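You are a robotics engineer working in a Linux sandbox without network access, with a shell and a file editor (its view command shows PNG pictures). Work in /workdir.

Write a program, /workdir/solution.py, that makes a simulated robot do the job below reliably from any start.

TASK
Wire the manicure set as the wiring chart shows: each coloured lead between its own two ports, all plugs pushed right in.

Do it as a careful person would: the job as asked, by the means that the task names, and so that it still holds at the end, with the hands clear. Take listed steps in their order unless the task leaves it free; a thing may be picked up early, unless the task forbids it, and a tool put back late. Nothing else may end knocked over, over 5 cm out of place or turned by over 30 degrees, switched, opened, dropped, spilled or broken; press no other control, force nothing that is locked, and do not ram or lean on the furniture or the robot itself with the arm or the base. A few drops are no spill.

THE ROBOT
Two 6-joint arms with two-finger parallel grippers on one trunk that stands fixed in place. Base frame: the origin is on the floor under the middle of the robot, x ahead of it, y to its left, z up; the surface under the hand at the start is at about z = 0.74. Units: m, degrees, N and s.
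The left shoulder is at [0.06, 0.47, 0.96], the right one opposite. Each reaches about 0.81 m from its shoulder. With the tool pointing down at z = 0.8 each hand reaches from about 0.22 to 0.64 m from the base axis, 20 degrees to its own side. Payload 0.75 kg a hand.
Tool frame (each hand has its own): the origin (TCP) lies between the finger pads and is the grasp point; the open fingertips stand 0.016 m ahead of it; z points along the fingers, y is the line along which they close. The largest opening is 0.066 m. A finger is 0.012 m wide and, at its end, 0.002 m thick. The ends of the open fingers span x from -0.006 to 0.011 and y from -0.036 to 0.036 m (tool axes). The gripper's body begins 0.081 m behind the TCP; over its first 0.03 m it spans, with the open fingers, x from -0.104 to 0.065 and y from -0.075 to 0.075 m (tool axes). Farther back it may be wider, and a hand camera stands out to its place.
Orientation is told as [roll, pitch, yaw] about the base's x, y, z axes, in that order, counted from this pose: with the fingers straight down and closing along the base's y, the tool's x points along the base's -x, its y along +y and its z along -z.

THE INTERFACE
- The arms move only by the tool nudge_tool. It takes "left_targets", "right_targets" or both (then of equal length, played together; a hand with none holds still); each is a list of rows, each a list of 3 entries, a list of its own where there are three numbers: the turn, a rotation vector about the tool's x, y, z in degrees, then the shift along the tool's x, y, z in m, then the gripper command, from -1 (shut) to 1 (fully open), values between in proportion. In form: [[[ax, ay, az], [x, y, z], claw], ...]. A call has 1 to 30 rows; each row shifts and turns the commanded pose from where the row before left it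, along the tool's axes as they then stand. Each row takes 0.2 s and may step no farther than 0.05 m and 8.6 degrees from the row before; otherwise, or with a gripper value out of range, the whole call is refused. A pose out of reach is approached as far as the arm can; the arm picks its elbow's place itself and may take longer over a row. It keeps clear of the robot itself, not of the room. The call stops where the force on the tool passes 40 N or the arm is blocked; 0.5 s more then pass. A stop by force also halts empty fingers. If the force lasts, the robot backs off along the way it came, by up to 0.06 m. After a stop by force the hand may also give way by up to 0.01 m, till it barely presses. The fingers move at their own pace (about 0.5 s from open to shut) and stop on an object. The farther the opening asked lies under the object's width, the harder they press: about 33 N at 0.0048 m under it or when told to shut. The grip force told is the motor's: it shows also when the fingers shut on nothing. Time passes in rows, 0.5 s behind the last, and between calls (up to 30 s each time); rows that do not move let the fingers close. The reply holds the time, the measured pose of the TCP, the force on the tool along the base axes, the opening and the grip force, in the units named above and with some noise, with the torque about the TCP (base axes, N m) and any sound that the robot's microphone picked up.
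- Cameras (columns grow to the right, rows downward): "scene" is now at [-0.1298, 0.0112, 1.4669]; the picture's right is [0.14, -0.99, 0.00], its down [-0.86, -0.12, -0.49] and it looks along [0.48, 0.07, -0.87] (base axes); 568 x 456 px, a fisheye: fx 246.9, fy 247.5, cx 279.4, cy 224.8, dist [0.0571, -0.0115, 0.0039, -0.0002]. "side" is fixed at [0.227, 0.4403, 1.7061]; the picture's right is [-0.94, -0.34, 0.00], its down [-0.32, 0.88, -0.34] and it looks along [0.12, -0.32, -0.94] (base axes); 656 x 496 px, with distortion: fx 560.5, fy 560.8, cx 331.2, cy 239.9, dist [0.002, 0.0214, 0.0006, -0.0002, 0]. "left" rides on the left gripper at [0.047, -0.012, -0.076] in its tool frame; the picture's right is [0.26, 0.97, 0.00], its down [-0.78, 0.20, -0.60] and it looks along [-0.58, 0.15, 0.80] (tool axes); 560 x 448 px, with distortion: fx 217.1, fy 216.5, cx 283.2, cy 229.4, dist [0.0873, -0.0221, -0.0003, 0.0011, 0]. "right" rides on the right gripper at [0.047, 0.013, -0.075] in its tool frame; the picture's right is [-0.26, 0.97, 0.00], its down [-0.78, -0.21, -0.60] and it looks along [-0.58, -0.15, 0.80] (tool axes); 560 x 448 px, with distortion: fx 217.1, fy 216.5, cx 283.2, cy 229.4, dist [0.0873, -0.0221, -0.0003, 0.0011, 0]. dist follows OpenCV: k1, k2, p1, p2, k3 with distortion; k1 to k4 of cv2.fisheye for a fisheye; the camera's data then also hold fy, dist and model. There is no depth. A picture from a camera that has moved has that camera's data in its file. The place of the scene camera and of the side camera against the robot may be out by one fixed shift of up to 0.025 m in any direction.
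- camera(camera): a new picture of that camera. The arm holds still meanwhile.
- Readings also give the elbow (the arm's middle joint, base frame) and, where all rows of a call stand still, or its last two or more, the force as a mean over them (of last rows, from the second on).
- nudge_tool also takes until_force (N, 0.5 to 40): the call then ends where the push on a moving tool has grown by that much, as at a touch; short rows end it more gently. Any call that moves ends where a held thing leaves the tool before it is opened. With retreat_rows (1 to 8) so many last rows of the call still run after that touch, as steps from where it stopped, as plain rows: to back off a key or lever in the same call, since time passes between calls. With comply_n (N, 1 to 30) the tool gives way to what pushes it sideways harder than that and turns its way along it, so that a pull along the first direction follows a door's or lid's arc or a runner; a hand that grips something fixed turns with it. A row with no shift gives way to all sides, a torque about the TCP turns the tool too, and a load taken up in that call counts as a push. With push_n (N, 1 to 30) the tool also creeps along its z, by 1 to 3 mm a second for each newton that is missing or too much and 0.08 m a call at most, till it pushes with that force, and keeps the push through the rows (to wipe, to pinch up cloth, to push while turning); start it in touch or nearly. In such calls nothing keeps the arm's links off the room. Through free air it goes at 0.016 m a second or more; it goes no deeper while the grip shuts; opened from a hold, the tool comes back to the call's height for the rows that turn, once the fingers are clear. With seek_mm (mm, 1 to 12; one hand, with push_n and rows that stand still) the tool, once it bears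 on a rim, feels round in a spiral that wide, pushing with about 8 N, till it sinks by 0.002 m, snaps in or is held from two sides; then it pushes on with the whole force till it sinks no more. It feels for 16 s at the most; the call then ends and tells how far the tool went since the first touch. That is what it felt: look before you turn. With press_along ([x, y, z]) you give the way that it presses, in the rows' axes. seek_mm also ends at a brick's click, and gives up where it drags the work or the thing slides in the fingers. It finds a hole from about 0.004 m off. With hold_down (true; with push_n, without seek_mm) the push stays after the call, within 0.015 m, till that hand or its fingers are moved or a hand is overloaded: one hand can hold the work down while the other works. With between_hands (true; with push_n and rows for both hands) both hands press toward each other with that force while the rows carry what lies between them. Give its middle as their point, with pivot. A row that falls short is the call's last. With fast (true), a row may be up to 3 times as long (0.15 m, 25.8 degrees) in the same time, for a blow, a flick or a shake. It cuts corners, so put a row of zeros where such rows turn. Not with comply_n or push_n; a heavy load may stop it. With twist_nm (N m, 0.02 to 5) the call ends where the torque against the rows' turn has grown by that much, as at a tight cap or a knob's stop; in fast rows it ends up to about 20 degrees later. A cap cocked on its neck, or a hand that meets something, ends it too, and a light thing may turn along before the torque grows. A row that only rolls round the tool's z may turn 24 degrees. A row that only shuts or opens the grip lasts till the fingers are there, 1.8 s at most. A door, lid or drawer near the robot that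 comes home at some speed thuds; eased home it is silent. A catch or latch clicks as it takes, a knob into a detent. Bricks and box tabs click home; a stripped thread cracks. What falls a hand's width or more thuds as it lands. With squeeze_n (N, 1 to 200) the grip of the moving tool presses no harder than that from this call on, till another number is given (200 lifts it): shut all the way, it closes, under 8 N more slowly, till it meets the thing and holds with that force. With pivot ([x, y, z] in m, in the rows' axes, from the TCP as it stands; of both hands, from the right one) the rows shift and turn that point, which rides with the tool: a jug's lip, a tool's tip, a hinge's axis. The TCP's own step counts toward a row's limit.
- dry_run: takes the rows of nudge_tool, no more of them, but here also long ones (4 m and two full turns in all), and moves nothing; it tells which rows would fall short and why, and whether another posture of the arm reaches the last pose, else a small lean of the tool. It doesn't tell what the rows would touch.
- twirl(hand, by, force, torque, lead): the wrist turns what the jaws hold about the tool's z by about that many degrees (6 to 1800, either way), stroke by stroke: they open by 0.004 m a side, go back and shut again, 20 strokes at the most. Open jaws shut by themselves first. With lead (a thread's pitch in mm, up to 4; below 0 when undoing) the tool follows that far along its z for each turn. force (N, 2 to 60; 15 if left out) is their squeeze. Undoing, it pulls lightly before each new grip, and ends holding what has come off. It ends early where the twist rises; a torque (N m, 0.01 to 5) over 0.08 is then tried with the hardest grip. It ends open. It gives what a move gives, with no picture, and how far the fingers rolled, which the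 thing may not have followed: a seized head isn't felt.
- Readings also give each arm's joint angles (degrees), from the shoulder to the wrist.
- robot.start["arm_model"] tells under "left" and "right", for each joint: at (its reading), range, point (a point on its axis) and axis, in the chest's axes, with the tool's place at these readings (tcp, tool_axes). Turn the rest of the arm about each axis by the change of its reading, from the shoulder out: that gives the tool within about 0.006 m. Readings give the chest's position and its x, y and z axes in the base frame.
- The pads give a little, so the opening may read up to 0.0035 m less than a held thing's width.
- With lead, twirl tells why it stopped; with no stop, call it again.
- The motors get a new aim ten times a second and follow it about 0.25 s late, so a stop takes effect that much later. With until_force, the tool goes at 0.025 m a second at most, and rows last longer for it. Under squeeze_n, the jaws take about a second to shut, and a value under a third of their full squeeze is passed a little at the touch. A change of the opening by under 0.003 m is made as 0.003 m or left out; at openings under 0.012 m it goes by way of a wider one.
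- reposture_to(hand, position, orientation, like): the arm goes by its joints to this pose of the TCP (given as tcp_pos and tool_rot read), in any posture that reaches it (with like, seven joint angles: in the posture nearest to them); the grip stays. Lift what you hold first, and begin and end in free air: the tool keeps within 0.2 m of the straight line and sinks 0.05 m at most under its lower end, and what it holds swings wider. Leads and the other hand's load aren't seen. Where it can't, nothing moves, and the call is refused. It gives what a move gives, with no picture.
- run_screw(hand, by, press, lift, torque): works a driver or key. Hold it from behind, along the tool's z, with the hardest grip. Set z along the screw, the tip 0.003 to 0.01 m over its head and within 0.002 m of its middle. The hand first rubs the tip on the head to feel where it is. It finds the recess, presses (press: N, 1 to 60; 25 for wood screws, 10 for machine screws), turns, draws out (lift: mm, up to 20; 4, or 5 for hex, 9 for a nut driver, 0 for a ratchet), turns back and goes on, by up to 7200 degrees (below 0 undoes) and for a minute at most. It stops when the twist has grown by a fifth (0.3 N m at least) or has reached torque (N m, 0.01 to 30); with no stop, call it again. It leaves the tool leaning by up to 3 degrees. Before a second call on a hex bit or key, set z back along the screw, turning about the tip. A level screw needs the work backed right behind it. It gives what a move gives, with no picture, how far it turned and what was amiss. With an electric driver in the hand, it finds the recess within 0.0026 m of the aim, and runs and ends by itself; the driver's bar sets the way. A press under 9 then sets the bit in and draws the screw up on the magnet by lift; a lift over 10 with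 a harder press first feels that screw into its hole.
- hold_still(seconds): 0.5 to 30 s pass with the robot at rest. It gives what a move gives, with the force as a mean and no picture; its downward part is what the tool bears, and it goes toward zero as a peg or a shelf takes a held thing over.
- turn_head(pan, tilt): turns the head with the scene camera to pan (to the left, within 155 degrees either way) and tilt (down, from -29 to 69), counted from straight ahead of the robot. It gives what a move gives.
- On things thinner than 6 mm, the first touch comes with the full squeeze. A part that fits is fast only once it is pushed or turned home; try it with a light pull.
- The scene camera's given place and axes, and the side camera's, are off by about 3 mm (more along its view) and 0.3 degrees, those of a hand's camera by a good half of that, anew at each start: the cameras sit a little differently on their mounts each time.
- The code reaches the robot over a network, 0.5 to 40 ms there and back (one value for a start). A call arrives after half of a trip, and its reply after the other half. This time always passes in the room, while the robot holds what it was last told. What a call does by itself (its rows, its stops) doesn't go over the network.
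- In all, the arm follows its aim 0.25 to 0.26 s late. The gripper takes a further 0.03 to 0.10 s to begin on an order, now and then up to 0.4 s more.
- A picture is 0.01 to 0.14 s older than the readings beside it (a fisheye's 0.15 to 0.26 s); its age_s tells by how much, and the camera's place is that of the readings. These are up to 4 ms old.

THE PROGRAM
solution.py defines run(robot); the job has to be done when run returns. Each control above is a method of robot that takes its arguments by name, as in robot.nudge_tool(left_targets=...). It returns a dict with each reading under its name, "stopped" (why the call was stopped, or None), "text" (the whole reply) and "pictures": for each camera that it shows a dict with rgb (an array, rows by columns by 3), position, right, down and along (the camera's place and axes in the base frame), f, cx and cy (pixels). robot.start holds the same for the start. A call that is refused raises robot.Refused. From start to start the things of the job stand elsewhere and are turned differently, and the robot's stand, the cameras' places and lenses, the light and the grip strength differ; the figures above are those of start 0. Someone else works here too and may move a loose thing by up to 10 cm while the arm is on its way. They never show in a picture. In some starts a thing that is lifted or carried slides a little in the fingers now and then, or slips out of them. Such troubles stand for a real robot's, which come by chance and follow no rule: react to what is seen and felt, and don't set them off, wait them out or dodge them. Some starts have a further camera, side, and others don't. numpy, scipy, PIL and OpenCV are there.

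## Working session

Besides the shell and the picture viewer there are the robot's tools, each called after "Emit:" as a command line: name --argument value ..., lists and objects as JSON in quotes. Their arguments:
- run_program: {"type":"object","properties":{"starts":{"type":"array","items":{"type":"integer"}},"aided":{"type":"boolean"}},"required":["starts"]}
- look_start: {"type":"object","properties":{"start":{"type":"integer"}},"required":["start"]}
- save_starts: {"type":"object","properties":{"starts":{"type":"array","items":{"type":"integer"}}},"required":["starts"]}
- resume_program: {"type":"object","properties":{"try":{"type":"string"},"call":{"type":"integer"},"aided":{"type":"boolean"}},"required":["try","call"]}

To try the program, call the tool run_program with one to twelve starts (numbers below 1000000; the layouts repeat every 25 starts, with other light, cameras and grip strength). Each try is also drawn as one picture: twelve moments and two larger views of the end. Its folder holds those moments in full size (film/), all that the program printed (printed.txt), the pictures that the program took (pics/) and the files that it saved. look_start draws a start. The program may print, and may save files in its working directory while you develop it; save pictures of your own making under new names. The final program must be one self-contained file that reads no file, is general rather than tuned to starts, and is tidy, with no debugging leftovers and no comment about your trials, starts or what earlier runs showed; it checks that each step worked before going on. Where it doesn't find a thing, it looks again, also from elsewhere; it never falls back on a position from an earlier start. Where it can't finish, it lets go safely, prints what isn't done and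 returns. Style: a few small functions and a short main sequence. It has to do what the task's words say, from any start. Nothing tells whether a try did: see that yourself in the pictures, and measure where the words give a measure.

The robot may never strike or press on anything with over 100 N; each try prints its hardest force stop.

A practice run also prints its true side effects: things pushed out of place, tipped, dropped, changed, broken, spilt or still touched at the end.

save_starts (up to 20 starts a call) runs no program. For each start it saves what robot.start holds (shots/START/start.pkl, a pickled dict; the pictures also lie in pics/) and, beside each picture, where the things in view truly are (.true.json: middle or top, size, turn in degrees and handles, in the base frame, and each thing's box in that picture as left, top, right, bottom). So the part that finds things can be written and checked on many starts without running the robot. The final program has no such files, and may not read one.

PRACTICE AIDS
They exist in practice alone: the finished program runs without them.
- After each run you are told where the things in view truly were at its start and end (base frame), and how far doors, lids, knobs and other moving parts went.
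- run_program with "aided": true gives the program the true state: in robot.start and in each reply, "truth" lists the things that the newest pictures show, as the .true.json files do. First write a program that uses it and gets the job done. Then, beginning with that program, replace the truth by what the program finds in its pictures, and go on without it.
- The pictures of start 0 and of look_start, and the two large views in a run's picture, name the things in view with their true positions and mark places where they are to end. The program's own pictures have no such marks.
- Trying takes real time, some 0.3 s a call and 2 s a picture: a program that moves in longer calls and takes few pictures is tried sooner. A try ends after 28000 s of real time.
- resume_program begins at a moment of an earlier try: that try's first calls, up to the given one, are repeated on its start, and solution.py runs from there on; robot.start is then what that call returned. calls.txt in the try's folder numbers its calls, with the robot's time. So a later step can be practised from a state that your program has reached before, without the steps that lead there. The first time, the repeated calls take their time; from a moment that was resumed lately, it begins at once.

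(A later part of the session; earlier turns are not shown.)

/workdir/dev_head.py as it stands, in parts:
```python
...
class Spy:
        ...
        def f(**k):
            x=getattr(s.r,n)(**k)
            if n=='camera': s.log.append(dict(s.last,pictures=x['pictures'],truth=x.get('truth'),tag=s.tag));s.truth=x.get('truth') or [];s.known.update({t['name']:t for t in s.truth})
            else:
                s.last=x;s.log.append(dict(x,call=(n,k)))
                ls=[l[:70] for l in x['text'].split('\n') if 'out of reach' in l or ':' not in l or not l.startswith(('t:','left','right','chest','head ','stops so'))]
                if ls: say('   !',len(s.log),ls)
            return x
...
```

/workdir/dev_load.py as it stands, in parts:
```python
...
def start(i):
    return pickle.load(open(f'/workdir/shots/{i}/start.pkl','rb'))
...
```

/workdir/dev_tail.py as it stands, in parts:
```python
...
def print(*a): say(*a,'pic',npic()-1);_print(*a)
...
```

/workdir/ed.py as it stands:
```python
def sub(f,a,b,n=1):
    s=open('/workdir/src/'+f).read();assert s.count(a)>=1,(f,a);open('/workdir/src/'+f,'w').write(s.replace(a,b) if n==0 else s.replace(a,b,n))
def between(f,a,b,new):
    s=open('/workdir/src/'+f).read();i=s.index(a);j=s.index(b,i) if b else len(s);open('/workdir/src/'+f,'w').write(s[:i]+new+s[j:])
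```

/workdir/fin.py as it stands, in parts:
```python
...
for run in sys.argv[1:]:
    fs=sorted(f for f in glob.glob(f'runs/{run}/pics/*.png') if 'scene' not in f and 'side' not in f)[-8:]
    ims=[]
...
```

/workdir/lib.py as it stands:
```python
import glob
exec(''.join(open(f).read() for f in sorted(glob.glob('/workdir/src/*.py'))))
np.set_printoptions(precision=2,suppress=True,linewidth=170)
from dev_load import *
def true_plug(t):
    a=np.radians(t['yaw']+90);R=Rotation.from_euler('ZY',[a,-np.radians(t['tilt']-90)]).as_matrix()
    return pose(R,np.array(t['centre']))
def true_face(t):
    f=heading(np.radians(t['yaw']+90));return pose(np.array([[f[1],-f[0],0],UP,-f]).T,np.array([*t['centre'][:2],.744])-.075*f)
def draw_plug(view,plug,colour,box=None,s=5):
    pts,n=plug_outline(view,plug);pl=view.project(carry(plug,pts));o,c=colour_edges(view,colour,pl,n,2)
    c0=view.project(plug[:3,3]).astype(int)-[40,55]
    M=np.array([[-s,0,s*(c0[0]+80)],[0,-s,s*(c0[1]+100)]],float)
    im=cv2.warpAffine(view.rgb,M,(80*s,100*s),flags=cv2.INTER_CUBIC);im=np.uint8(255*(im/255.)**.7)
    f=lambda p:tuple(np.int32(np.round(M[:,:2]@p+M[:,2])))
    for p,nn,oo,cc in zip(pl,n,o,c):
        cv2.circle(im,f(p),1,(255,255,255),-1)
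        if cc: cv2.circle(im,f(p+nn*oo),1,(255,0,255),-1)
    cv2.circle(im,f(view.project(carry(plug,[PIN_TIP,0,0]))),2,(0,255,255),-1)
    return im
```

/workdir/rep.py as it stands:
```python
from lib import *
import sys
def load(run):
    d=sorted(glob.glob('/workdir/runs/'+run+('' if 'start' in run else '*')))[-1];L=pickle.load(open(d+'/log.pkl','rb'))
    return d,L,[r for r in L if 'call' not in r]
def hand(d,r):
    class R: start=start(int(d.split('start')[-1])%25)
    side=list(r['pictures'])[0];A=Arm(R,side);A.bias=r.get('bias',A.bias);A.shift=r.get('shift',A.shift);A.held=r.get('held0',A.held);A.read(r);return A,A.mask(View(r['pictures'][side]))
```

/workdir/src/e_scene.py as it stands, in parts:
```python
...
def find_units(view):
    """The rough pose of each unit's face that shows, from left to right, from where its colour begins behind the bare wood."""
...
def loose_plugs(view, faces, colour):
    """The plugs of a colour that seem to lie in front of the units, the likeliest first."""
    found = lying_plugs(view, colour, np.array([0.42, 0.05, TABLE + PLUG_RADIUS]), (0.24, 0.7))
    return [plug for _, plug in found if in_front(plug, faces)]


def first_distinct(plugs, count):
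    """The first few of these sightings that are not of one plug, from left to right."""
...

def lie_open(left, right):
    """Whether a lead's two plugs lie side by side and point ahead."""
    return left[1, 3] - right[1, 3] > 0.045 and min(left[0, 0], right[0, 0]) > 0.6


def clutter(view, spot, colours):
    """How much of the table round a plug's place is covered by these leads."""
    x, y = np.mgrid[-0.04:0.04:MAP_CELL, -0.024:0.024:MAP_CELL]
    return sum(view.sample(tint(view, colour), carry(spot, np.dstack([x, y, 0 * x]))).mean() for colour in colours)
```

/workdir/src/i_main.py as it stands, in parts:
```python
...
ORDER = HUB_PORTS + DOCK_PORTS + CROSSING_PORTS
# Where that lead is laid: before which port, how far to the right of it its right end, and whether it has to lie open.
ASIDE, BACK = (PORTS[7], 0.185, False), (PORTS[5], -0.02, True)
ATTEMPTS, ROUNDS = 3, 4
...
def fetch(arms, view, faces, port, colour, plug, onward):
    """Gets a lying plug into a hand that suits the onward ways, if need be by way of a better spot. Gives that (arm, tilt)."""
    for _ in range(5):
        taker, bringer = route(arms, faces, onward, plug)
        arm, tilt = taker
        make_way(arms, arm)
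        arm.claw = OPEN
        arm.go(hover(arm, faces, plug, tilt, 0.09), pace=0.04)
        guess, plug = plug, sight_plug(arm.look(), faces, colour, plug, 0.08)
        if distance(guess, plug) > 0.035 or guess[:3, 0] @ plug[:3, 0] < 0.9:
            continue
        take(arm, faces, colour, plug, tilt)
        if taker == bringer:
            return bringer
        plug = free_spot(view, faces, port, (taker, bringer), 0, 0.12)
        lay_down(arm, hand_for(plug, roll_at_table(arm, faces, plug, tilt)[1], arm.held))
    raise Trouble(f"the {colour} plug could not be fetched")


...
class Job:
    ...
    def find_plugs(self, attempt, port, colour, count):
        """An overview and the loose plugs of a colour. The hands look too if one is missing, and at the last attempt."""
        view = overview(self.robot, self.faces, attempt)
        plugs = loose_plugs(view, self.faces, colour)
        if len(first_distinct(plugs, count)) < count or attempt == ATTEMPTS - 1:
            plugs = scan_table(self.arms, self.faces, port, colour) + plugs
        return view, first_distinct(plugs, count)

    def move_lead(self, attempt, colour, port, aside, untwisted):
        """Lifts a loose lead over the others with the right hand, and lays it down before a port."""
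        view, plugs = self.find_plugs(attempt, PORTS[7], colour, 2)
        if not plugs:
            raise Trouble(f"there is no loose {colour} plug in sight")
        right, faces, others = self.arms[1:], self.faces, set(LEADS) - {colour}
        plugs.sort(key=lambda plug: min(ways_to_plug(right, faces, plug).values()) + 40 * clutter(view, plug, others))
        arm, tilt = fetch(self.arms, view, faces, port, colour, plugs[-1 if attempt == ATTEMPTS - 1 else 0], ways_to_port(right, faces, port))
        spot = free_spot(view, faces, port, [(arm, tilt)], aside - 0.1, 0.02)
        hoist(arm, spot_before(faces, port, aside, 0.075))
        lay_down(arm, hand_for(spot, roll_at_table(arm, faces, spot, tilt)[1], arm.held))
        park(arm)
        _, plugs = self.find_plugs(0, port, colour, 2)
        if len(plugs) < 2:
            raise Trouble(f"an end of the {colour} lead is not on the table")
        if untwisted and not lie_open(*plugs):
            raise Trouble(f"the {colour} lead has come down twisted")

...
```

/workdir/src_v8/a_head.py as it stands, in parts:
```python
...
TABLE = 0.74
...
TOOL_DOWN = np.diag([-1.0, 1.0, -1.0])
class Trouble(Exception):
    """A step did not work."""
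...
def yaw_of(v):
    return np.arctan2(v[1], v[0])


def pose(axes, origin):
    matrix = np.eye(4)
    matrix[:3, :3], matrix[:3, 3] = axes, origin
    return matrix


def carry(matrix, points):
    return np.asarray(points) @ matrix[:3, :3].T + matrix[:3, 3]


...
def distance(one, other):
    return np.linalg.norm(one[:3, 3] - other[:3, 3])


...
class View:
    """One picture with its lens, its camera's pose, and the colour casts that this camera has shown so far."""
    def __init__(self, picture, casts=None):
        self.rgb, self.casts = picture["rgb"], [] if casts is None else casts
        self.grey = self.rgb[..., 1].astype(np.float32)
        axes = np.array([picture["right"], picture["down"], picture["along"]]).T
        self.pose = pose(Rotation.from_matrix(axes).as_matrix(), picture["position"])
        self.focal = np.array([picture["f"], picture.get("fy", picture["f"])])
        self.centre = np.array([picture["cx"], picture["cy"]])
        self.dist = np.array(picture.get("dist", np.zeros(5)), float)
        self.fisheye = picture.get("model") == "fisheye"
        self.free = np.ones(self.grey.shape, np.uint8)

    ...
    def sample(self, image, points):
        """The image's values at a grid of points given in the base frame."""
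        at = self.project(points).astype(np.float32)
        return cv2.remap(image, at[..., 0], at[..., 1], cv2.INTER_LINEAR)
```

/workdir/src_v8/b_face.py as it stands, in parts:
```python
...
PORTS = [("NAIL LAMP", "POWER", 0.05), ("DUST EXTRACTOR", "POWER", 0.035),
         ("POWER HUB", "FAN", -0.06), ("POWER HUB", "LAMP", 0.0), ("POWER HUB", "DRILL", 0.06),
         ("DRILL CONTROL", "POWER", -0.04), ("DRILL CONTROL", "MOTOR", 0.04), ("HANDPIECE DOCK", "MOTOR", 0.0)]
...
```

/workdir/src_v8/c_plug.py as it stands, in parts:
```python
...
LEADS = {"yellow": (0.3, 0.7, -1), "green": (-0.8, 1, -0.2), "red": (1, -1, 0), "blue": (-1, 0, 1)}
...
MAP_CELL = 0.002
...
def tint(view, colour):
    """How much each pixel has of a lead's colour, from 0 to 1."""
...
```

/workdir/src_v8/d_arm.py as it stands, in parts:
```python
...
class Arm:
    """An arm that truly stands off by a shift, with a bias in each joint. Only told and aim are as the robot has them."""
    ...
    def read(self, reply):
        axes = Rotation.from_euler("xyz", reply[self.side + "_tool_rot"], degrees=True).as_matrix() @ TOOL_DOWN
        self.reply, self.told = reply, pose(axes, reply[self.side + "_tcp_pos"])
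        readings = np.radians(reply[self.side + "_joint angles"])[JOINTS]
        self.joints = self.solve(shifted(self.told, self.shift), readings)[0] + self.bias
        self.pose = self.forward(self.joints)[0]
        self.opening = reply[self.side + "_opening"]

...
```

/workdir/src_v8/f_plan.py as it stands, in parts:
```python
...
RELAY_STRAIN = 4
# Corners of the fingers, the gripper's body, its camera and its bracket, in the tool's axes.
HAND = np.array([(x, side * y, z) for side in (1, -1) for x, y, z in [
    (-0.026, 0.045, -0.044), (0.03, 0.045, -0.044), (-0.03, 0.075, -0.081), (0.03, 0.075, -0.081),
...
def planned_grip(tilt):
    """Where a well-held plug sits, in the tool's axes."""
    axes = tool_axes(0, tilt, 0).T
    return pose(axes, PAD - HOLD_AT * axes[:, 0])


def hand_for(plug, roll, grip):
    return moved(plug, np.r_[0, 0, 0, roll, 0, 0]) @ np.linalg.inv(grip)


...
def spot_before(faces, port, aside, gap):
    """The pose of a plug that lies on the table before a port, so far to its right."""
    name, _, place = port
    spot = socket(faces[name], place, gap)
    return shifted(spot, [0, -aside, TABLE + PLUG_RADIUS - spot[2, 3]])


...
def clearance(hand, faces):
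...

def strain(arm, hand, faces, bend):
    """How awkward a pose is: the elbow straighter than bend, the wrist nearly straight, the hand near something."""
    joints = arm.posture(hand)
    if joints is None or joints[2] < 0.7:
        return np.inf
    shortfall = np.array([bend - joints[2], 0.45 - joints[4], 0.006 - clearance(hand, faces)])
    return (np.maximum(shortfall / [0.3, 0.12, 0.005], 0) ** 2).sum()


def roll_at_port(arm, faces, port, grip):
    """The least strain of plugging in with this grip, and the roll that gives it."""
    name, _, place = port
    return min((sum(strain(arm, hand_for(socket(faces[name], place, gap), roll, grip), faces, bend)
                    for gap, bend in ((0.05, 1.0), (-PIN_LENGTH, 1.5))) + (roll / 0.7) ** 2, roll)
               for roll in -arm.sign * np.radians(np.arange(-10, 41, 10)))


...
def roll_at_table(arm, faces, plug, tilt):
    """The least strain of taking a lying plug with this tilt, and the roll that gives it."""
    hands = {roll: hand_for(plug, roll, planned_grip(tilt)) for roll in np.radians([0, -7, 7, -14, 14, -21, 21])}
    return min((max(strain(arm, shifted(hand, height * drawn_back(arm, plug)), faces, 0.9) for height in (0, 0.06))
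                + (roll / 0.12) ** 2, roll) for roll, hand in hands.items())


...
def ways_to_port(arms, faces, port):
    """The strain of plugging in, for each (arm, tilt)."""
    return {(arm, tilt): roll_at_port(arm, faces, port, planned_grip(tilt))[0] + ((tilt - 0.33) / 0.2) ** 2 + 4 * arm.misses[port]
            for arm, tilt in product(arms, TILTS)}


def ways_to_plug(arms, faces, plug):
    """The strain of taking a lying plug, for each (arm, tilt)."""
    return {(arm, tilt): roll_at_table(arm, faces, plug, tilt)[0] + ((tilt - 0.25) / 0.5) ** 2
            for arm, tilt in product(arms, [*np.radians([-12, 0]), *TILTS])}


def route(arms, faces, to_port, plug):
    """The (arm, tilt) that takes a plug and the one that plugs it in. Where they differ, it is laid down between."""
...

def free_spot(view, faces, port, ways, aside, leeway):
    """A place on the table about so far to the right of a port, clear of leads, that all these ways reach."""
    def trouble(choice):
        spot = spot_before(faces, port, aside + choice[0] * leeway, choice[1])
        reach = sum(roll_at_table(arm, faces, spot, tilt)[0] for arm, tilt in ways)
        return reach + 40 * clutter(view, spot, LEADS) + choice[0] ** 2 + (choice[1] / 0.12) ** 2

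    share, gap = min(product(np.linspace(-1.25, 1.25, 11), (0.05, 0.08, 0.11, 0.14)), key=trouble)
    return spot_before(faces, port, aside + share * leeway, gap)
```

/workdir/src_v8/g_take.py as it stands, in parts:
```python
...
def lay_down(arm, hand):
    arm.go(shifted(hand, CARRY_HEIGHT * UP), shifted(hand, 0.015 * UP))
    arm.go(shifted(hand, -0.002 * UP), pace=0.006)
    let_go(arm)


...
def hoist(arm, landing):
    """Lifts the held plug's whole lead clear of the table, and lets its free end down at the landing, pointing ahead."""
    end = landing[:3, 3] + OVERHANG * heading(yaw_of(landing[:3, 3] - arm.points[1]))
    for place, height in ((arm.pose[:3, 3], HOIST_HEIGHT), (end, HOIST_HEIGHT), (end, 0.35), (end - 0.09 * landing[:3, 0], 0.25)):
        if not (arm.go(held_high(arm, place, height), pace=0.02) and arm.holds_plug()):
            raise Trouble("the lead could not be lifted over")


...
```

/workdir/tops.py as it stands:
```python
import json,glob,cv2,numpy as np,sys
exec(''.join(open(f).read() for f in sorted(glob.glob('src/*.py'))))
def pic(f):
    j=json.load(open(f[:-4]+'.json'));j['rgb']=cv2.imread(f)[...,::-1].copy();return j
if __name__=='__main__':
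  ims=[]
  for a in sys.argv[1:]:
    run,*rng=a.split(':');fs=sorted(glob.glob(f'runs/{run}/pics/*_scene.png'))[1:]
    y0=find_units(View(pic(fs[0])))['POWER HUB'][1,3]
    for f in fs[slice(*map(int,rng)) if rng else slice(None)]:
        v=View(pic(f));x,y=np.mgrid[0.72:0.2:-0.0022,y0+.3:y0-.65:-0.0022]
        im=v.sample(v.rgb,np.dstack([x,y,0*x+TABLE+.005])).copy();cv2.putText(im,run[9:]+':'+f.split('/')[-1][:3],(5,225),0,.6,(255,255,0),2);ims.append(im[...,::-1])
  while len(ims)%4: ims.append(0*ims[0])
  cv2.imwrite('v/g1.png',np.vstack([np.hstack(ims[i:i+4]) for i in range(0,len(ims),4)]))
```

Emit:
run_program --starts '[112,113,117]' --aided true

```text
start 112: the program ran to its end; ended at 492 s after 451 calls; force stops 7, the hardest at 40 N; side effects: none; picture: runs/031_start112/film.png
truly, at the start (base frame, m): yellow lead middle [0.374, 0.391, 0.742]; yellow plug middle [0.489, 0.567, 0.747], turned -86.0 degrees; yellow plug middle [0.511, 0.227, 0.747], turned -87.0 degrees; blue lead middle [0.351, 0.336, 0.746]; blue plug middle [0.417, 0.431, 0.747], turned -70.0 degrees; blue plug middle [0.456, 0.304, 0.747], turned -69.0 degrees; green lead middle [0.351, 0.035, 0.744]; green plug middle [0.423, 0.124, 0.747], turned -68.0 degrees; green plug middle [0.463, 0.021, 0.747], turned -68.0 degrees; red lead middle [0.404, 0.043, 0.743]; red plug middle [0.512, 0.076, 0.747], turned -102.0 degrees; red plug middle [0.489, -0.031, 0.747], turned -102.0 degrees; drill control middle [0.651, -0.043, 0.79], turned -90.0 degrees; handpiece dock middle [0.641, -0.201, 0.848], turned -98.0 degrees; power hub middle [0.655, 0.165, 0.783], turned -90.0 degrees
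truly, at the end (base frame, m): yellow lead middle [0.432, 0.339, 0.754]; yellow plug middle [0.554, 0.519, 0.78], turned -87.0 degrees; yellow plug middle [0.566, 0.164, 0.78], turned -90.0 degrees; blue lead middle [0.476, 0.28, 0.762]; blue plug middle [0.567, 0.339, 0.78], turned -90.0 degrees; blue plug middle [0.566, 0.224, 0.78], turned -89.0 degrees; green lead middle [0.466, -0.13, 0.759]; green plug middle [0.564, -0.08, 0.78], turned -91.0 degrees; green plug middle [0.561, -0.194, 0.78], turned -98.0 degrees; red lead middle [0.47, 0.053, 0.758]; red plug middle [0.567, 0.104, 0.78], turned -90.0 degrees; red plug middle [0.566, -0.002, 0.78], turned -86.0 degrees; nail lamp middle [0.639, 0.575, 0.816], turned -86.0 degrees; dust extractor middle [0.656, 0.375, 0.784], turned -90.0 degrees
All plugs are in.
cpu 106 tries 10

start 113: the program ran to its end; ended at 688 s after 561 calls; force stops 16, the hardest at 40 N; side effects: none; picture: runs/031_start113/film.png
truly, at the start (base frame, m): yellow lead middle [0.286, 0.385, 0.726]; yellow plug middle [0.453, 0.511, 0.747], turned -105.0 degrees; yellow plug middle [0.361, 0.188, 0.747], turned -104.0 degrees; blue lead middle [0.365, 0.341, 0.743]; blue plug middle [0.421, 0.44, 0.747], turned -67.0 degrees; blue plug middle [0.475, 0.311, 0.747], turned -67.0 degrees; green lead middle [0.369, 0.039, 0.743]; green plug middle [0.436, 0.128, 0.747], turned -64.0 degrees; green plug middle [0.484, 0.03, 0.747], turned -67.0 degrees; red lead middle [0.388, -0.082, 0.743]; red plug middle [0.502, -0.084, 0.747], turned -121.0 degrees; red plug middle [0.445, -0.178, 0.747], turned -121.0 degrees; handpiece dock middle [0.617, -0.175, 0.848], turned -90.0 degrees; drill control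 middle [0.655, -0.035, 0.79], turned -90.0 degrees; dust extractor middle [0.653, 0.383, 0.784], turned -89.0 degrees; power hub middle [0.644, 0.167, 0.783], turned -95.0 degrees
truly, at the end (base frame, m): yellow lead middle [0.429, 0.353, 0.754]; yellow plug middle [0.559, 0.173, 0.78], turned -95.0 degrees; blue lead middle [0.475, 0.291, 0.761]; blue plug middle [0.565, 0.346, 0.779], turned -89.0 degrees; blue plug middle [0.564, 0.233, 0.78], turned -94.0 degrees; green lead middle [0.451, -0.115, 0.76]; green plug middle [0.566, -0.075, 0.78], turned -88.0 degrees; green plug middle [0.528, -0.175, 0.78], turned -91.0 degrees; red lead middle [0.487, 0.033, 0.779]; red plug middle [0.566, 0.006, 0.78], turned -93.0 degrees; red plug middle [0.554, 0.113, 0.78], turned -95.0 degrees; nail lamp middle [0.63, 0.61, 0.816], turned -79.0 degrees; dust extractor middle [0.654, 0.383, 0.784], turned -88.0 degrees
Trouble: the red lead has come down twisted
Trouble: the red lead has come down twisted
Trouble: the red lead has come down twisted
All plugs are in.
cpu 136 tries 12

start 117: the program ran to its end; ended at 526 s after 487 calls; force stops 8, the hardest at 40 N; side effects: none; picture: runs/031_start117/film.png
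truly, at the start (base frame, m): yellow lead middle [0.308, 0.329, 0.739]; yellow plug middle [0.478, 0.458, 0.747], turned -106.0 degrees; yellow plug middle [0.386, 0.131, 0.747], turned -106.0 degrees; blue lead middle [0.325, 0.239, 0.743]; blue plug middle [0.405, 0.321, 0.747], turned -82.0 degrees; blue plug middle [0.424, 0.182, 0.747], turned -82.0 degrees; green lead middle [0.4, -0.058, 0.743]; green plug middle [0.445, 0.046, 0.747], turned -53.0 degrees; green plug middle [0.512, -0.042, 0.747], turned -53.0 degrees; red lead middle [0.306, -0.125, 0.742]; red plug middle [0.41, -0.08, 0.747], turned -95.0 degrees; red plug middle [0.4, -0.189, 0.747], turned -95.0 degrees; drill control middle [0.655, -0.085, 0.79], turned -90.0 degrees; handpiece dock middle [0.63, -0.237, 0.848], turned -96.0 degrees; dust extractor middle [0.655, 0.325, 0.784], turned -90.0 degrees; power hub middle [0.648, 0.124, 0.783], turned -86.0 degrees
truly, at the end (base frame, m): yellow lead middle [0.437, 0.295, 0.753]; yellow plug middle [0.56, 0.117, 0.78], turned -86.0 degrees; blue lead middle [0.472, 0.231, 0.759]; blue plug middle [0.566, 0.289, 0.779], turned -90.0 degrees; blue plug middle [0.555, 0.176, 0.78], turned -85.0 degrees; green lead middle [0.462, -0.171, 0.76]; green plug middle [0.567, -0.125, 0.78], turned -90.0 degrees; green plug middle [0.551, -0.232, 0.78], turned -95.0 degrees; red lead middle [0.468, 0.004, 0.767]; red plug middle [0.566, -0.046, 0.78], turned 93.0 degrees; red plug middle [0.564, 0.057, 0.78], turned 94.0 degrees; nail lamp middle [0.649, 0.539, 0.816], turned -86.0 degrees
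Trouble: the fingers did not close on the yellow plug
All plugs are in.
cpu 112 tries 11
```

```bash
cd /workdir; grep -n -A12 "PORT 0" runs/031_start117/dev.txt | head -22 | cut -c1-170; cat > t32.py <<'E'
from rep import *
d,L,P=load('031_start117')
txt=open(d+'/dev.txt').read().split('\n');c=[int(l.split()[4]) for l in txt if l.startswith('PORT 0')][0]
for i in range(c-6,c+19):
    r=L[i]
    if 'call' in r and r['call'][0]=='nudge_tool':
        rows=r['call'][1].get('left_targets')
        print(i,np.array(r['left_tcp_pos'])*1e3,np.array(r['left_tool_rot']),np.array(r['left_contact_force']),r['left_opening'],rows and len(rows),r['stopped'],r.get('heard'))
    else: print(i,'pic' if 'call' not in r else r['call'][0])
E
python t32.py; python tops.py 031_start113:8:99
```

```text
71:PORT 0 yellow call 175 pic 59
72- inspect 59 l NAIL  m0.94 a24 depth None s0.00
73- sight 60 [497.2 476.6 748.0] yaw 10 pitch -0 moved [7.2 2.6 1.0] s0.75
74- sight 61 [497.3 476.8 748.0] yaw 9 pitch -1 moved [0.2 0.2 0.0] s0.77
75-   ! 188 ['stopped in row 2 (left hand): the force on the tool passed its limit a']
76-Trouble: the fingers did not close on the yellow plug pic 61
77:PORT 0 yellow call 194 pic 63
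78- inspect 63 l NAIL  m0.95 a24 depth None s0.00
79- sight 64 [498.0 476.1 747.5] yaw 11 pitch -0 moved [8.0 2.1 0.5] s0.78
80- sight 65 [498.0 476.0 747.2] yaw 11 pitch -0 moved [-0.1 -0.0 -0.3] s0.64
81- took 66 left tilt 18 0.0124 [0.5 -0.1 1.1] [-1.2 0.0] s0.50 off [0.8 -1.3 0.8]
82-  look 67 [0.5 -5.2 50.5] true [1.2 -5.0 49.3] 90 s0.51 m0.94 a12 g [-1.7 -0.0 11.5] 17 k0.990 F11 r10 e118 w24
83-  look 68 [-0.4 -1.1 35.2] true [0.2 -2.0 33.3] 90 s0.49 m0.94 a9 g [-1.8 -0.6 11.2] 17 k0.990 F13 r10 e115 w25
84-  look 69 [-0.1 -0.6 22.2] true [0.2 -2.0 20.3] 90 s0.52 m0.87 a9 g [-1.9 -0.4 11.0] 18 k0.990 F13 r10 e112 w26
85-  look 70 [0.3 -0.1 13.9] true [0.9 -1.0 12.3] 90 s0.50 m0.80 a10 g [-1.4 -0.5 10.8] 18 k0.990 F13 r10 e110 w27
86-  look 71 [-0.5 -1.2 7.3] true [-0.3 -2.6 5.3] 91 s0.52 m0.79 a11 g [-1.4 -0.4 10.8] 18 k0.990 F12 r10 e108 w27
87-  look 72 [0.2 0.2 1.9] true [0.5 -1.6 0.3] 91 s0.49 m0.80 a12 g [-1.5 -0.4 10.8] 17 k0.990 F13 r10 e108 w28
88-  lined True
89-  look 73 [0.5 1.2 -2.4] true [-0.9 -0.2 -3.8] 92 s0.47 m0.82 a12 g [-1.3 -0.4 10.4] 17 k0.990 F22 r10 e106 w29
169 [536.2 286.4 852.9] [  0.  -22.3  -0.6] [14.1 -6.3 -5.6] 0.0216 3 None None
170 [501.5 286.5 862.2] [  0.2 -18.7  -0.1] [14.7 -5.1 -5. ] 0.0656 1 None None
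171 pic
172 [260.  480.7 931.4] [ 0.1 -1.6 -1. ] [12.2 -0.5 -0.9] 0.0656 9 None None
173 turn_head
174 pic
175 [468.7 501.4 861.2] [ 10.  -12.6  -5.8] [-11.3  -1.2   1.6] 0.0656 6 None None
176 pic
177 [431.6 448.9 850.6] [ -0.5 -12.8  14. ] [13.2 -0.9 -4.1] 0.0656 3 None None
178 pic
179 [448.9 451.3 825.8] [ -0.3 -12.8   9.1] [-10.8   0.5   3.9] 0.0464 2 None None
180 [458.5 452.8 802.9] [ -0.4 -12.8   8.8] [-10.1  -0.4   4.7] 0.0464 3 None None
181 pic
182 [471.3 454.4 775.4] [ -0.1 -12.8   8.5] [-11.5   1.1   5.5] 0.0324 4 None None
183 [484.5 454.3 772.7] [ -0.3 -14.5   9.1] [-19.7  -0.5  24. ] 0.0324 2 None None
184 [484.7 454.6 772.8] [ -0.2 -14.5   9.1] [-5.1  1.4 11.1] 0.0444 3 None None
185 [446.8 453.1 789.5] [ 0.9 -9.6  8.1] [11.3 -0.5 -9.1] 0.0444 5 None None
186 [468.2 452.2 772.7] [  0.4 -11.6   7.7] [-23.4  -0.4  14.7] 0.0444 3 None None
187 [474.1 452.1 768.3] [  0.4 -12.2   7.5] [-3.4  0.3 -1. ] 0.0444 2 stopped in row 2 (left hand): the force on the tool passed its limit at 40 N (the readings are from after the stop); the commanded pose is now the measured one None
188 [475.4 452.1 771.5] [  0.1 -12.6   7.6] [ 6.5 -0.3  0.8] 0.0 3 None None
189 [474.9 451.7 771.4] [  0.  -12.5   7.6] [ 8.1 -1.7 -3.4] 0.022 3 None None
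190 [454.  449.4 839.5] [ -0.1 -12.5   7.7] [12.4  0.4 -6.1] 0.022 3 None None
191 [259.3 479.8 930.9] [ 0.6 -1.7 -0.7] [11.  -1.1 -1.3] 0.066 7 None None
192 turn_head
193 pic
```

View /workdir/v/g1.png

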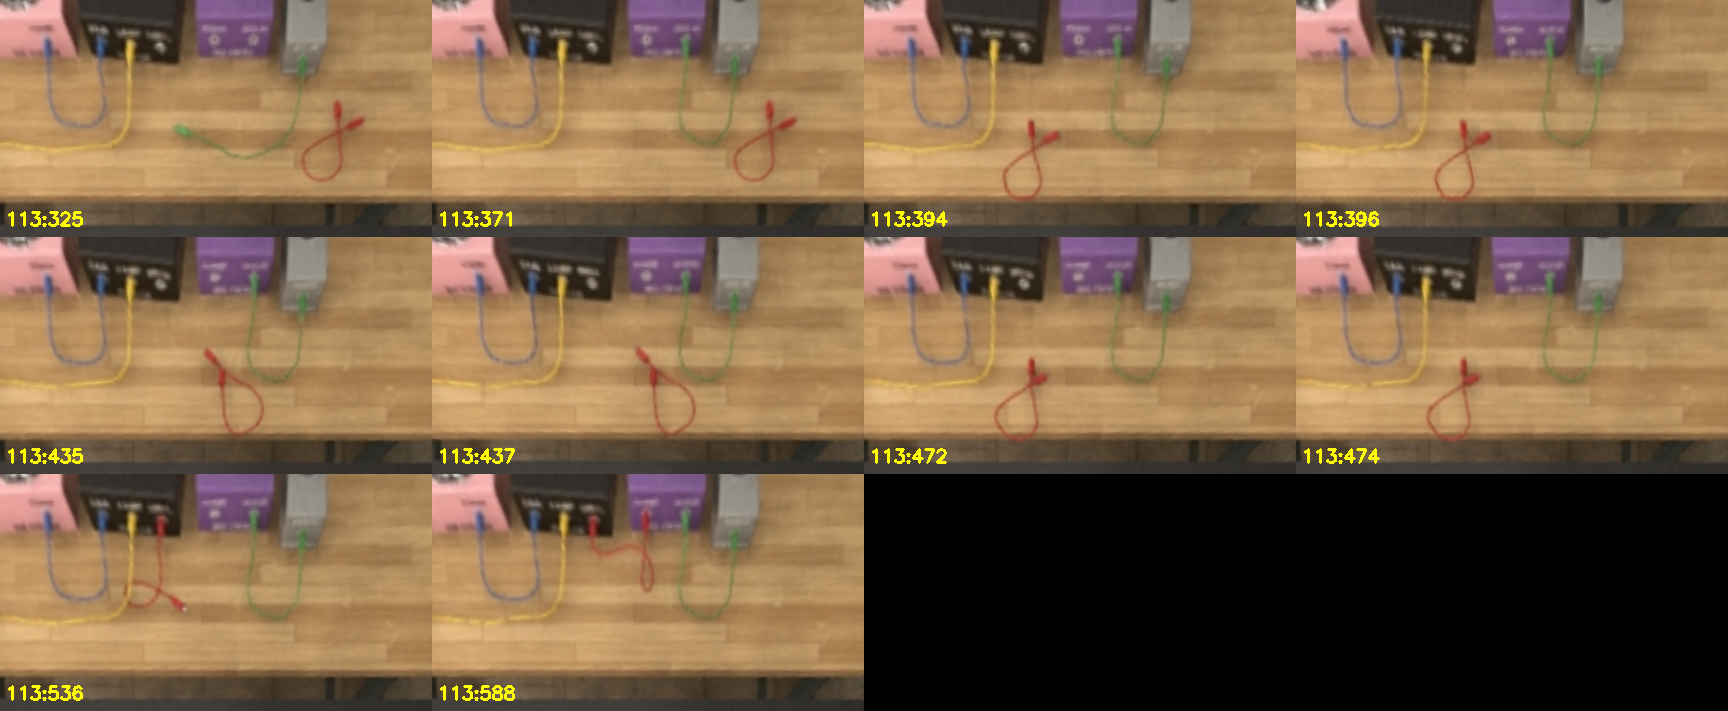

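```bash
cd /workdir; cat > t33.py <<'E'
from tops import *
import collections
C=collections.defaultdict(list)
num=lambda f:int(f.split('/')[-1].split('_')[0])
for d in sorted(sum((glob.glob('runs/'+a) for a in sys.argv[1:]),[])):
    fs=sorted(glob.glob(d+'/pics/*.png'),key=num);hi=0
    S=[i for i,f in enumerate(fs) if 'scene' in f][1:];out=[]
    for a,b,c in zip(S,S[1:],S[2:]):
        if not(c==b+1 and b>a+3 and 'right' in fs[b-1]): continue
        st=[]
        for i in (a,b):
            v=View(pic(fs[i]));st.append(first_distinct(loose_plugs(v,find_units(v),'red'),2))
        if min(map(len,st))<2: continue
        j=pic(fs[a+2]);at=np.array(j['position'])+0.13*np.array(j['along'])
        held='LR'[int(np.argmin([np.linalg.norm((p[:3,3]-at)[:2]) for p in st[0]]))]
        key=('aside' if not out else 'back',held,'open' if lie_open(*st[0]) else 'crossed')
        res='%s:%s'%(d[5:8]+d[13:].replace('t','/'),'ok' if lie_open(*st[1]) else 'X');out.append(1);C[key].append(res)
for k,v in sorted(C.items()): print(k,sum(x.endswith('ok') for x in v),'/',len(v),[x for x in v if x.endswith('X')])
E
python t33.py '026_*' '028_*' '029_*' '030_*' '031_*'
```

```text
('aside', 'L', 'open') 23 / 28 ['028/14:X', '029/102:X', '029/105:X', '029/106:X', '029/109:X']
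('aside', 'R', 'open') 0 / 13 ['026/37:X', '026/42:X', '026/43:X', '028/42:X', '029/103:X', '029/108:X', '030/112:X', '030/113:X', '030/117:X', '030/118:X', '031/112:X', '031/113:X', '031/117:X']
('back', 'L', 'crossed') 6 / 9 ['030/112:X', '030/113:X', '031/113:X']
('back', 'L', 'open') 20 / 20 []
('back', 'R', 'crossed') 7 / 10 ['028/14:X', '031/113:X', '031/113:X']
('back', 'R', 'open') 3 / 3 []
```

```bash
cd /workdir; python - <<'E'
from ed import *
sub('e_scene.py','''def lie_open(''','''def loop_side(view, plug, colour):
    """1 if a lying plug's lead runs off to its right, -1 if to its left."""
    x, y = np.mgrid[-0.16:0.02:MAP_CELL, -0.13:0.13:MAP_CELL]
    return -1 if (view.sample(tint(view, colour), carry(plug, np.dstack([x, y, 0 * x]))) * np.sign(y)).sum() > 0 else 1


def lie_open(''')
sub('i_main.py','''how far to the right of it its right end, and whether it has to lie open.
ASIDE, BACK = (PORTS[7], 0.185, False), (PORTS[5], -0.02, True)''','''how far to the right of it, and whether it has to lie open.
ASIDE, BACK = (PORTS[7], 0.135, False), (PORTS[5], -0.07, True)''')
between('i_main.py','        """Lifts a loose lead over','        lay_down(arm, hand_for(spot','''        """Lifts a loose lead over the others with the right hand, and lays it before a port, curling the way that it did."""
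        view, plugs = self.find_plugs(attempt, PORTS[7], colour, 2)
        if not plugs:
            raise Trouble(f"there is no loose {colour} plug in sight")
        right, faces, others = self.arms[1:], self.faces, set(LEADS) - {colour}
        plugs.sort(key=lambda plug: min(ways_to_plug(right, faces, plug).values()) + 40 * clutter(view, plug, others))
        plug = plugs[attempt % len(plugs)]
        spread = 0.05 * loop_side(view, plug, colour)
        arm, tilt = fetch(self.arms, view, faces, port, colour, plug, ways_to_port(right, faces, port))
        spot = free_spot(view, faces, port, [(arm, tilt)], aside - spread, 0.02)
        hoist(arm, spot_before(faces, port, aside + spread, 0.075))
''')
sub('f_plan.py','''def strain(arm, hand, faces, bend):
    """How awkward a pose is: the elbow straighter than bend, the wrist nearly straight, the hand near something."""''','''def strain(arm, hand, faces, bend, room=0.006):
    """How awkward a pose is: the elbow straighter than bend, the wrist nearly straight, the hand short of room."""''')
sub('f_plan.py','0.006 - clearance','room - clearance')
sub('f_plan.py','faces, 0.9) for height','faces, 0.9, 0.013) for height')
E
cat > t34.py <<'E'
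from tops import *
num=lambda f:int(f.split('/')[-1].split('_')[0])
bad=0;n=0
for d in sorted(glob.glob('runs/029_*')+glob.glob('runs/03[01]_*')):
    fs=sorted(glob.glob(d+'/pics/*.png'),key=num);S=[i for i,f in enumerate(fs) if 'scene' in f][1:]
    for a,b,c in zip(S,S[1:],S[2:]):
        if not(c==b+1 and b>a+3 and 'right' in fs[b-1]): continue
        v=View(pic(fs[a]));ps=first_distinct(loose_plugs(v,find_units(v),'red'),2);s=[loop_side(v,p,'red') for p in ps];n+=1
        if s!=[1,-1] or not lie_open(*ps): print(d[5:8],d[14:],num(fs[a]),s,lie_open(*ps),end=' | ')
print(n)
E
python t34.py
cat > t31.py <<'E'
import glob
src=''.join(open(f).read() for f in sorted(glob.glob('/workdir/src/*.py')))
exec(src.replace('0.9, 0.013)','0.9, MARGIN)'))
from dev_load import *
from tops import pic
for n in (0,5,7,12,14,16,17,18):
    class R: start=start(n)
    arms=[Arm(R,'left'),Arm(R,'right')]
    d=glob.glob(f'runs/0[23][09]_start{100+n}')
    v=View(pic(sorted(glob.glob(d[0]+'/pics/*_scene.png'))[1]));faces=find_units(v);out=[]
    for c,ports in (('yellow',(0,3)),('blue',(1,2)),('green',(6,7))):
        for i,p in zip(ports,first_distinct(loose_plugs(v,faces,c),2)):
            if min(clearance(hand_for(p,0,planned_grip(t)),faces) for t in (0,0.2))>0.016: continue
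            r=[];w=ways_to_port(arms,faces,PORTS[i])
            for MARGIN in (0.006,0.013):
                (a,t),(b,u)=route(arms,faces,w,p);roll=roll_at_table(a,faces,p,t)[1];rp=roll_at_port(b,faces,PORTS[i],planned_grip(u))[1]
                r.append('%s%d%s/r%d'%(a.side[0],round(np.degrees(t)),'' if (a,t)==(b,u) else '>%s%d'%(b.side[0],round(np.degrees(u))),round(np.degrees(rp))));r.append(round(1e3*clearance(hand_for(p,roll,planned_grip(t)),faces)))
            if r[0]!=r[2] or r[1]<13: out.append((i,*r))
    if out: print(n,out)
E
python t31.py
```

```text
029 102 366 [1, -1] False | 029 103 380 [1, -1] False | 0 [(0, 'l12/r10', 8, 'l12/r10', 10)]
5 [(0, 'l18/r10', 1, 'l24/r10', 14)]
7 [(3, 'l12/r-10', -2, 'l0>l24/r-10', 11)]
12 [(0, 'l18/r0', 7, 'l18/r0', 7)]
14 [(0, 'l18/r0', -1, 'l30/r-20', 12)]
16 [(0, 'l30/r-20', 12, 'l30/r-20', 12), (3, 'l0>l24/r-10', 4, 'l-12>l24/r-10', 21)]
17 [(0, 'l18/r0', 6, 'l12/r10', 9)]
18 [(0, 'l24/r10', 5, 'l30/r10', 16)]Traceback (most recent call last):
  File "/workdir/t34.py", line 9, in <module>
    if s!=[1,-1] or not lie_open(*ps): print(d[5:8],d[14:],num(fs[a]),s,lie_open(*ps),end=' | ')
                                                                        ~~~~~~~~^^^^^
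TypeError: lie_open() missing 1 required positional argument: 'right'
```

```bash
cd /workdir; python - <<'E'
from ed import *
sub('f_plan.py','''# Corners of the fingers, the gripper's body, its camera and its bracket, in the tool's axes.
HAND = np.array([(x, side * y, z) for side in (1, -1) for x, y, z in [''','''# Points along the edges of the fingers, the gripper's body, its camera and its bracket, in the tool's axes.
HAND = np.array([(x, share * y, z) for share in np.linspace(-1, 1, 13) for x, y, z in [''')
sub('f_plan.py','0.9, 0.013)','0.9, 0.01)')
E
sed -i 's/0.9, 0.013)/0.9, 0.01)/; s/(0.006,0.013)/(0.006,0.01)/' t31.py; python t31.py &
cat > t34.py <<'E'
from tops import *
num=lambda f:int(f.split('/')[-1].split('_')[0])
ims=[];n=0
for d in sorted(glob.glob('runs/029_*')+glob.glob('runs/03[01]_*')):
    fs=sorted(glob.glob(d+'/pics/*.png'),key=num);S=[i for i,f in enumerate(fs) if 'scene' in f][1:]
    for a,b,c in zip(S,S[1:],S[2:]):
        if not(c==b+1 and b>a+3 and 'right' in fs[b-1]): continue
        v=View(pic(fs[a]));ps=first_distinct(loose_plugs(v,find_units(v),'red'),2);s=[loop_side(v,p,'red') for p in ps];n+=1
        if s!=[1,-1] or not lie_open(*ps):
            m=ps[0][:3,3];x,y=np.mgrid[m[0]+.08:m[0]-.2:-0.0014,m[1]+.12:m[1]-.16:-0.0014]
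            im=v.sample(v.rgb,np.dstack([x,y,0*x+TABLE+.005]))[:200,:200].copy()
            for p,k in zip(ps,s):
                f=lambda q:(int((m[1]+.12-q[1])/.0014),int((m[0]+.08-q[0])/.0014))
                cv2.arrowedLine(im,f(p[:3,3]),f(carry(p,[.035,0,0])),(0,0,255),1);cv2.putText(im,'R' if k>0 else 'L',f(carry(p,[.04,0,0])),0,.5,(255,255,255),2)
            cv2.putText(im,'%s %s %d'%(d[5:8],d[14:],num(fs[a])),(3,195),0,.45,(255,255,0),1);ims.append(im[...,::-1])
print(n,len(ims))
while len(ims)%8: ims.append(0*ims[0])
cv2.imwrite('v/g1.png',np.vstack([np.hstack(ims[i:i+8]) for i in range(0,len(ims),8)]))
E
python t34.py; wait
```

```text
0 [(0, 'l12/r0', 8, 'l12/r0', 10)]
5 [(0, 'l18/r10', 1, 'l24/r10', 14)]
7 [(3, 'l12/r-10', -2, 'l0>l24/r-10', 11)]
12 [(0, 'l18/r0', 7, 'l18/r0', 7)]
14 [(0, 'l18/r0', -1, 'l30/r-20', 12)]
16 [(0, 'l30/r-20', 12, 'l30/r-20', 12), (3, 'l0>l24/r-10', 4, 'l-12>l24/r-10', 21)]
17 [(0, 'l18/r0', 6, 'l18/r0', 6)]
52 16
```

View /workdir/v/g1.png

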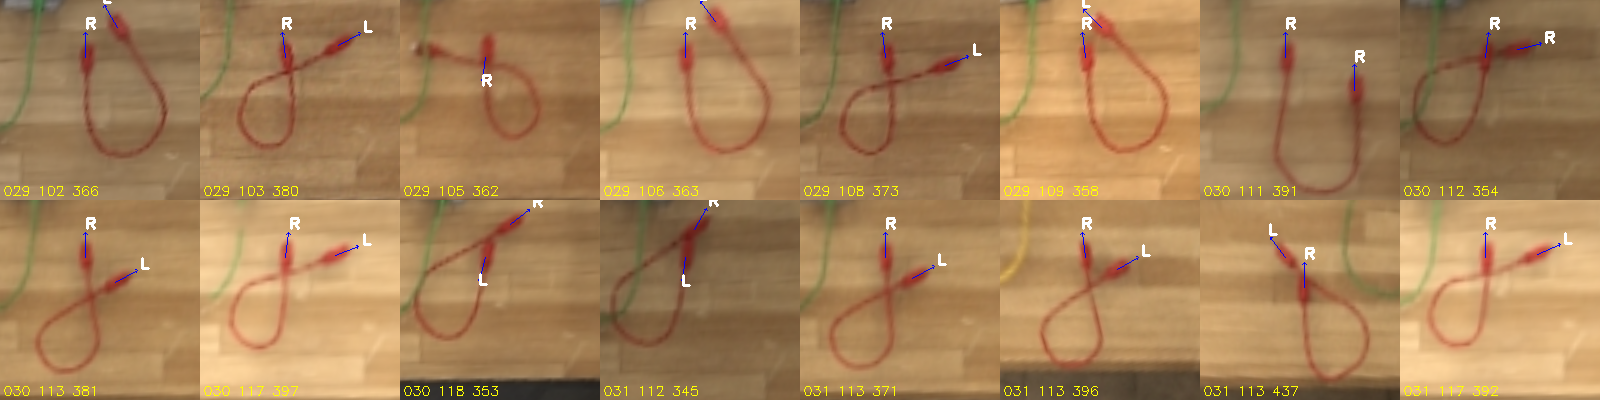

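```bash
cd /workdir; python - <<'E'
from ed import *
between('e_scene.py','def loop_side(','def lie_open(','''def loop_side(plug, other):
    """-1 if the lead from a lying plug to its other plug loops round to the left, else 1."""
    return -1 if carry(np.linalg.inv(plug) @ other, [-0.1, 0, 0])[1] > 0.001 else 1


''')
sub('i_main.py','''        plug = plugs[attempt % len(plugs)]
        spread = 0.05 * loop_side(view, plug, colour)
''','''        plug, other = plugs[attempt % len(plugs)], plugs[(attempt + 1) % len(plugs)]
        spread = 0.05 * loop_side(plug, other)
''')
E
sed -i "s/s=\[loop_side(v,p,'red') for p in ps\]/s=[loop_side(p,q) for p,q in zip(ps,ps[::-1])]/; s/^print(n,len(ims))/print(n,len(ims),R)/; s/^ims=\[\];n=0/ims=[];n=0;R=[]/; s/^            m=ps\[0\]/            R.append((d[14:],s));m=ps[0]/" t34.py; python t34.py
cat > t35.py <<'E'
from rep import *
d,L,P=load('031_start117')
face=P[59]['face'];A,v=hand(d,P[61]);F={'NAIL LAMP':face};print(face[:3,3]*1e3,np.degrees(yaw_of(-face[:3,2])))
for i in list(range(180,189))+list(range(199,206)):
    if 'call' in L[i] and L[i]['call'][0]=='nudge_tool':
        A.read(L[i]);q=carry(np.linalg.inv(face)@A.pose,[(-0.104,y,-0.09) for y in (-.03,.03)])*1e3
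        print(i,A.pose[:3,3]*1e3,Rotation.from_matrix(A.pose[:3,:3]@TOOL_DOWN).as_euler('ZXY',degrees=True).round(0),'clear %.0f'%(1e3*clearance(A.pose,F)),q.round(0).tolist(),L[i]['left_contact_force'])
E
python t35.py
```

```text
52 15 [('102', [1, -1]), ('103', [-1, 1]), ('105', [1]), ('106', [1, -1]), ('108', [-1, 1]), ('109', [1, -1]), ('112', [-1, 1]), ('113', [-1, 1]), ('117', [-1, 1]), ('118', [1, -1]), ('112', [1, -1]), ('113', [-1, 1]), ('113', [-1, 1]), ('113', [-1, 1]), ('117', [-1, 1])]
[571.62 567.22 742.94] -5.310757212797422
180 [477.7  475.01 803.09] [  9.  -1. -12.] clear 22 [[107.0, 171.0, -1.0], [49.0, 170.0, 15.0]] [-10.1, -0.4, 4.7]
182 [490.46 476.78 775.6 ] [  9.  -0. -12.] clear -5 [[105.0, 143.0, -14.0], [47.0, 142.0, 1.0]] [-11.5, 1.1, 5.5]
183 [503.67 476.79 772.83] [ 10.  -1. -14.] clear -6 [[103.0, 143.0, -24.0], [45.0, 142.0, -8.0]] [-19.7, -0.5, 24.0]
184 [503.87 477.09 772.93] [ 10.  -1. -14.] clear -6 [[103.0, 143.0, -24.0], [45.0, 142.0, -8.0]] [-5.1, 1.4, 11.1]
185 [465.93 475.27 789.81] [ 9.  1. -9.] clear 7 [[109.0, 152.0, 5.0], [51.0, 152.0, 19.0]] [11.3, -0.5, -9.1]
186 [487.34 474.55 772.94] [  9.   0. -11.] clear -7 [[109.0, 138.0, -13.0], [50.0, 138.0, 1.0]] [-23.4, -0.4, 14.7]
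187 [493.24 474.5  768.52] [  8.   0. -12.] clear -11 [[109.0, 135.0, -18.0], [51.0, 135.0, -4.0]] [-3.4, 0.3, -1.0]
188 [494.56 474.49 771.7 ] [  8.  -0. -12.] clear -9 [[108.0, 139.0, -18.0], [50.0, 138.0, -4.0]] [6.5, -0.3, 0.8]
199 [475.69 474.35 803.29] [ 11.   7. -18.] clear 26 [[123.0, 173.0, 8.0], [66.0, 180.0, 24.0]] [-8.8, 1.0, 4.4]
201 [486.43 474.37 772.19] [ 11.   7. -18.] clear 4 [[122.0, 143.0, -3.0], [65.0, 150.0, 14.0]] [-9.4, 0.4, 6.6]
202 [491.93 474.26 760.22] [ 11.   7. -18.] clear -1 [[122.0, 130.0, -9.0], [65.0, 138.0, 8.0]] [-25.0, 1.6, 21.6]
203 [494.24 472.68 759.31] [ 11.   7. -18.] clear -1 [[124.0, 130.0, -11.0], [67.0, 137.0, 6.0]] [-2.6, 0.0, -0.5]
204 [474.48 468.74 811.46] [ 11.   7. -18.] clear 34 [[130.0, 181.0, 8.0], [73.0, 189.0, 25.0]] [11.5, -0.7, -8.6]
```

```bash
cd /workdir; python - <<'E'
from ed import *
sub('f_plan.py','np.linspace(-1, 1, 13)','np.linspace(-1, 1, 7)')
sub('f_plan.py','''def free_spot(''','''def as_planned(arm, faces, tilt, guess, plug):
    """Whether a plug lies so nearly as guessed that the way chosen for taking it still suits."""
    expected, actual = (roll_at_table(arm, faces, lying, tilt)[0] for lying in (guess, plug))
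    return distance(guess, plug) < 0.035 and guess[:3, 0] @ plug[:3, 0] > 0.9 and actual < expected + 1.5


def free_spot(''')
sub('i_main.py','if distance(guess, plug) > 0.035 or guess[:3, 0] @ plug[:3, 0] < 0.9:','if not as_planned(arm, faces, tilt, guess, plug):')
sub('i_main.py','for _ in range(5):\n        taker','for _ in range(6):\n        taker')
E
sh mk.sh; diff <(cat src_v8/*.py) <(cat src/*.py) | grep -c '^[<>]'
```

```text
57
```

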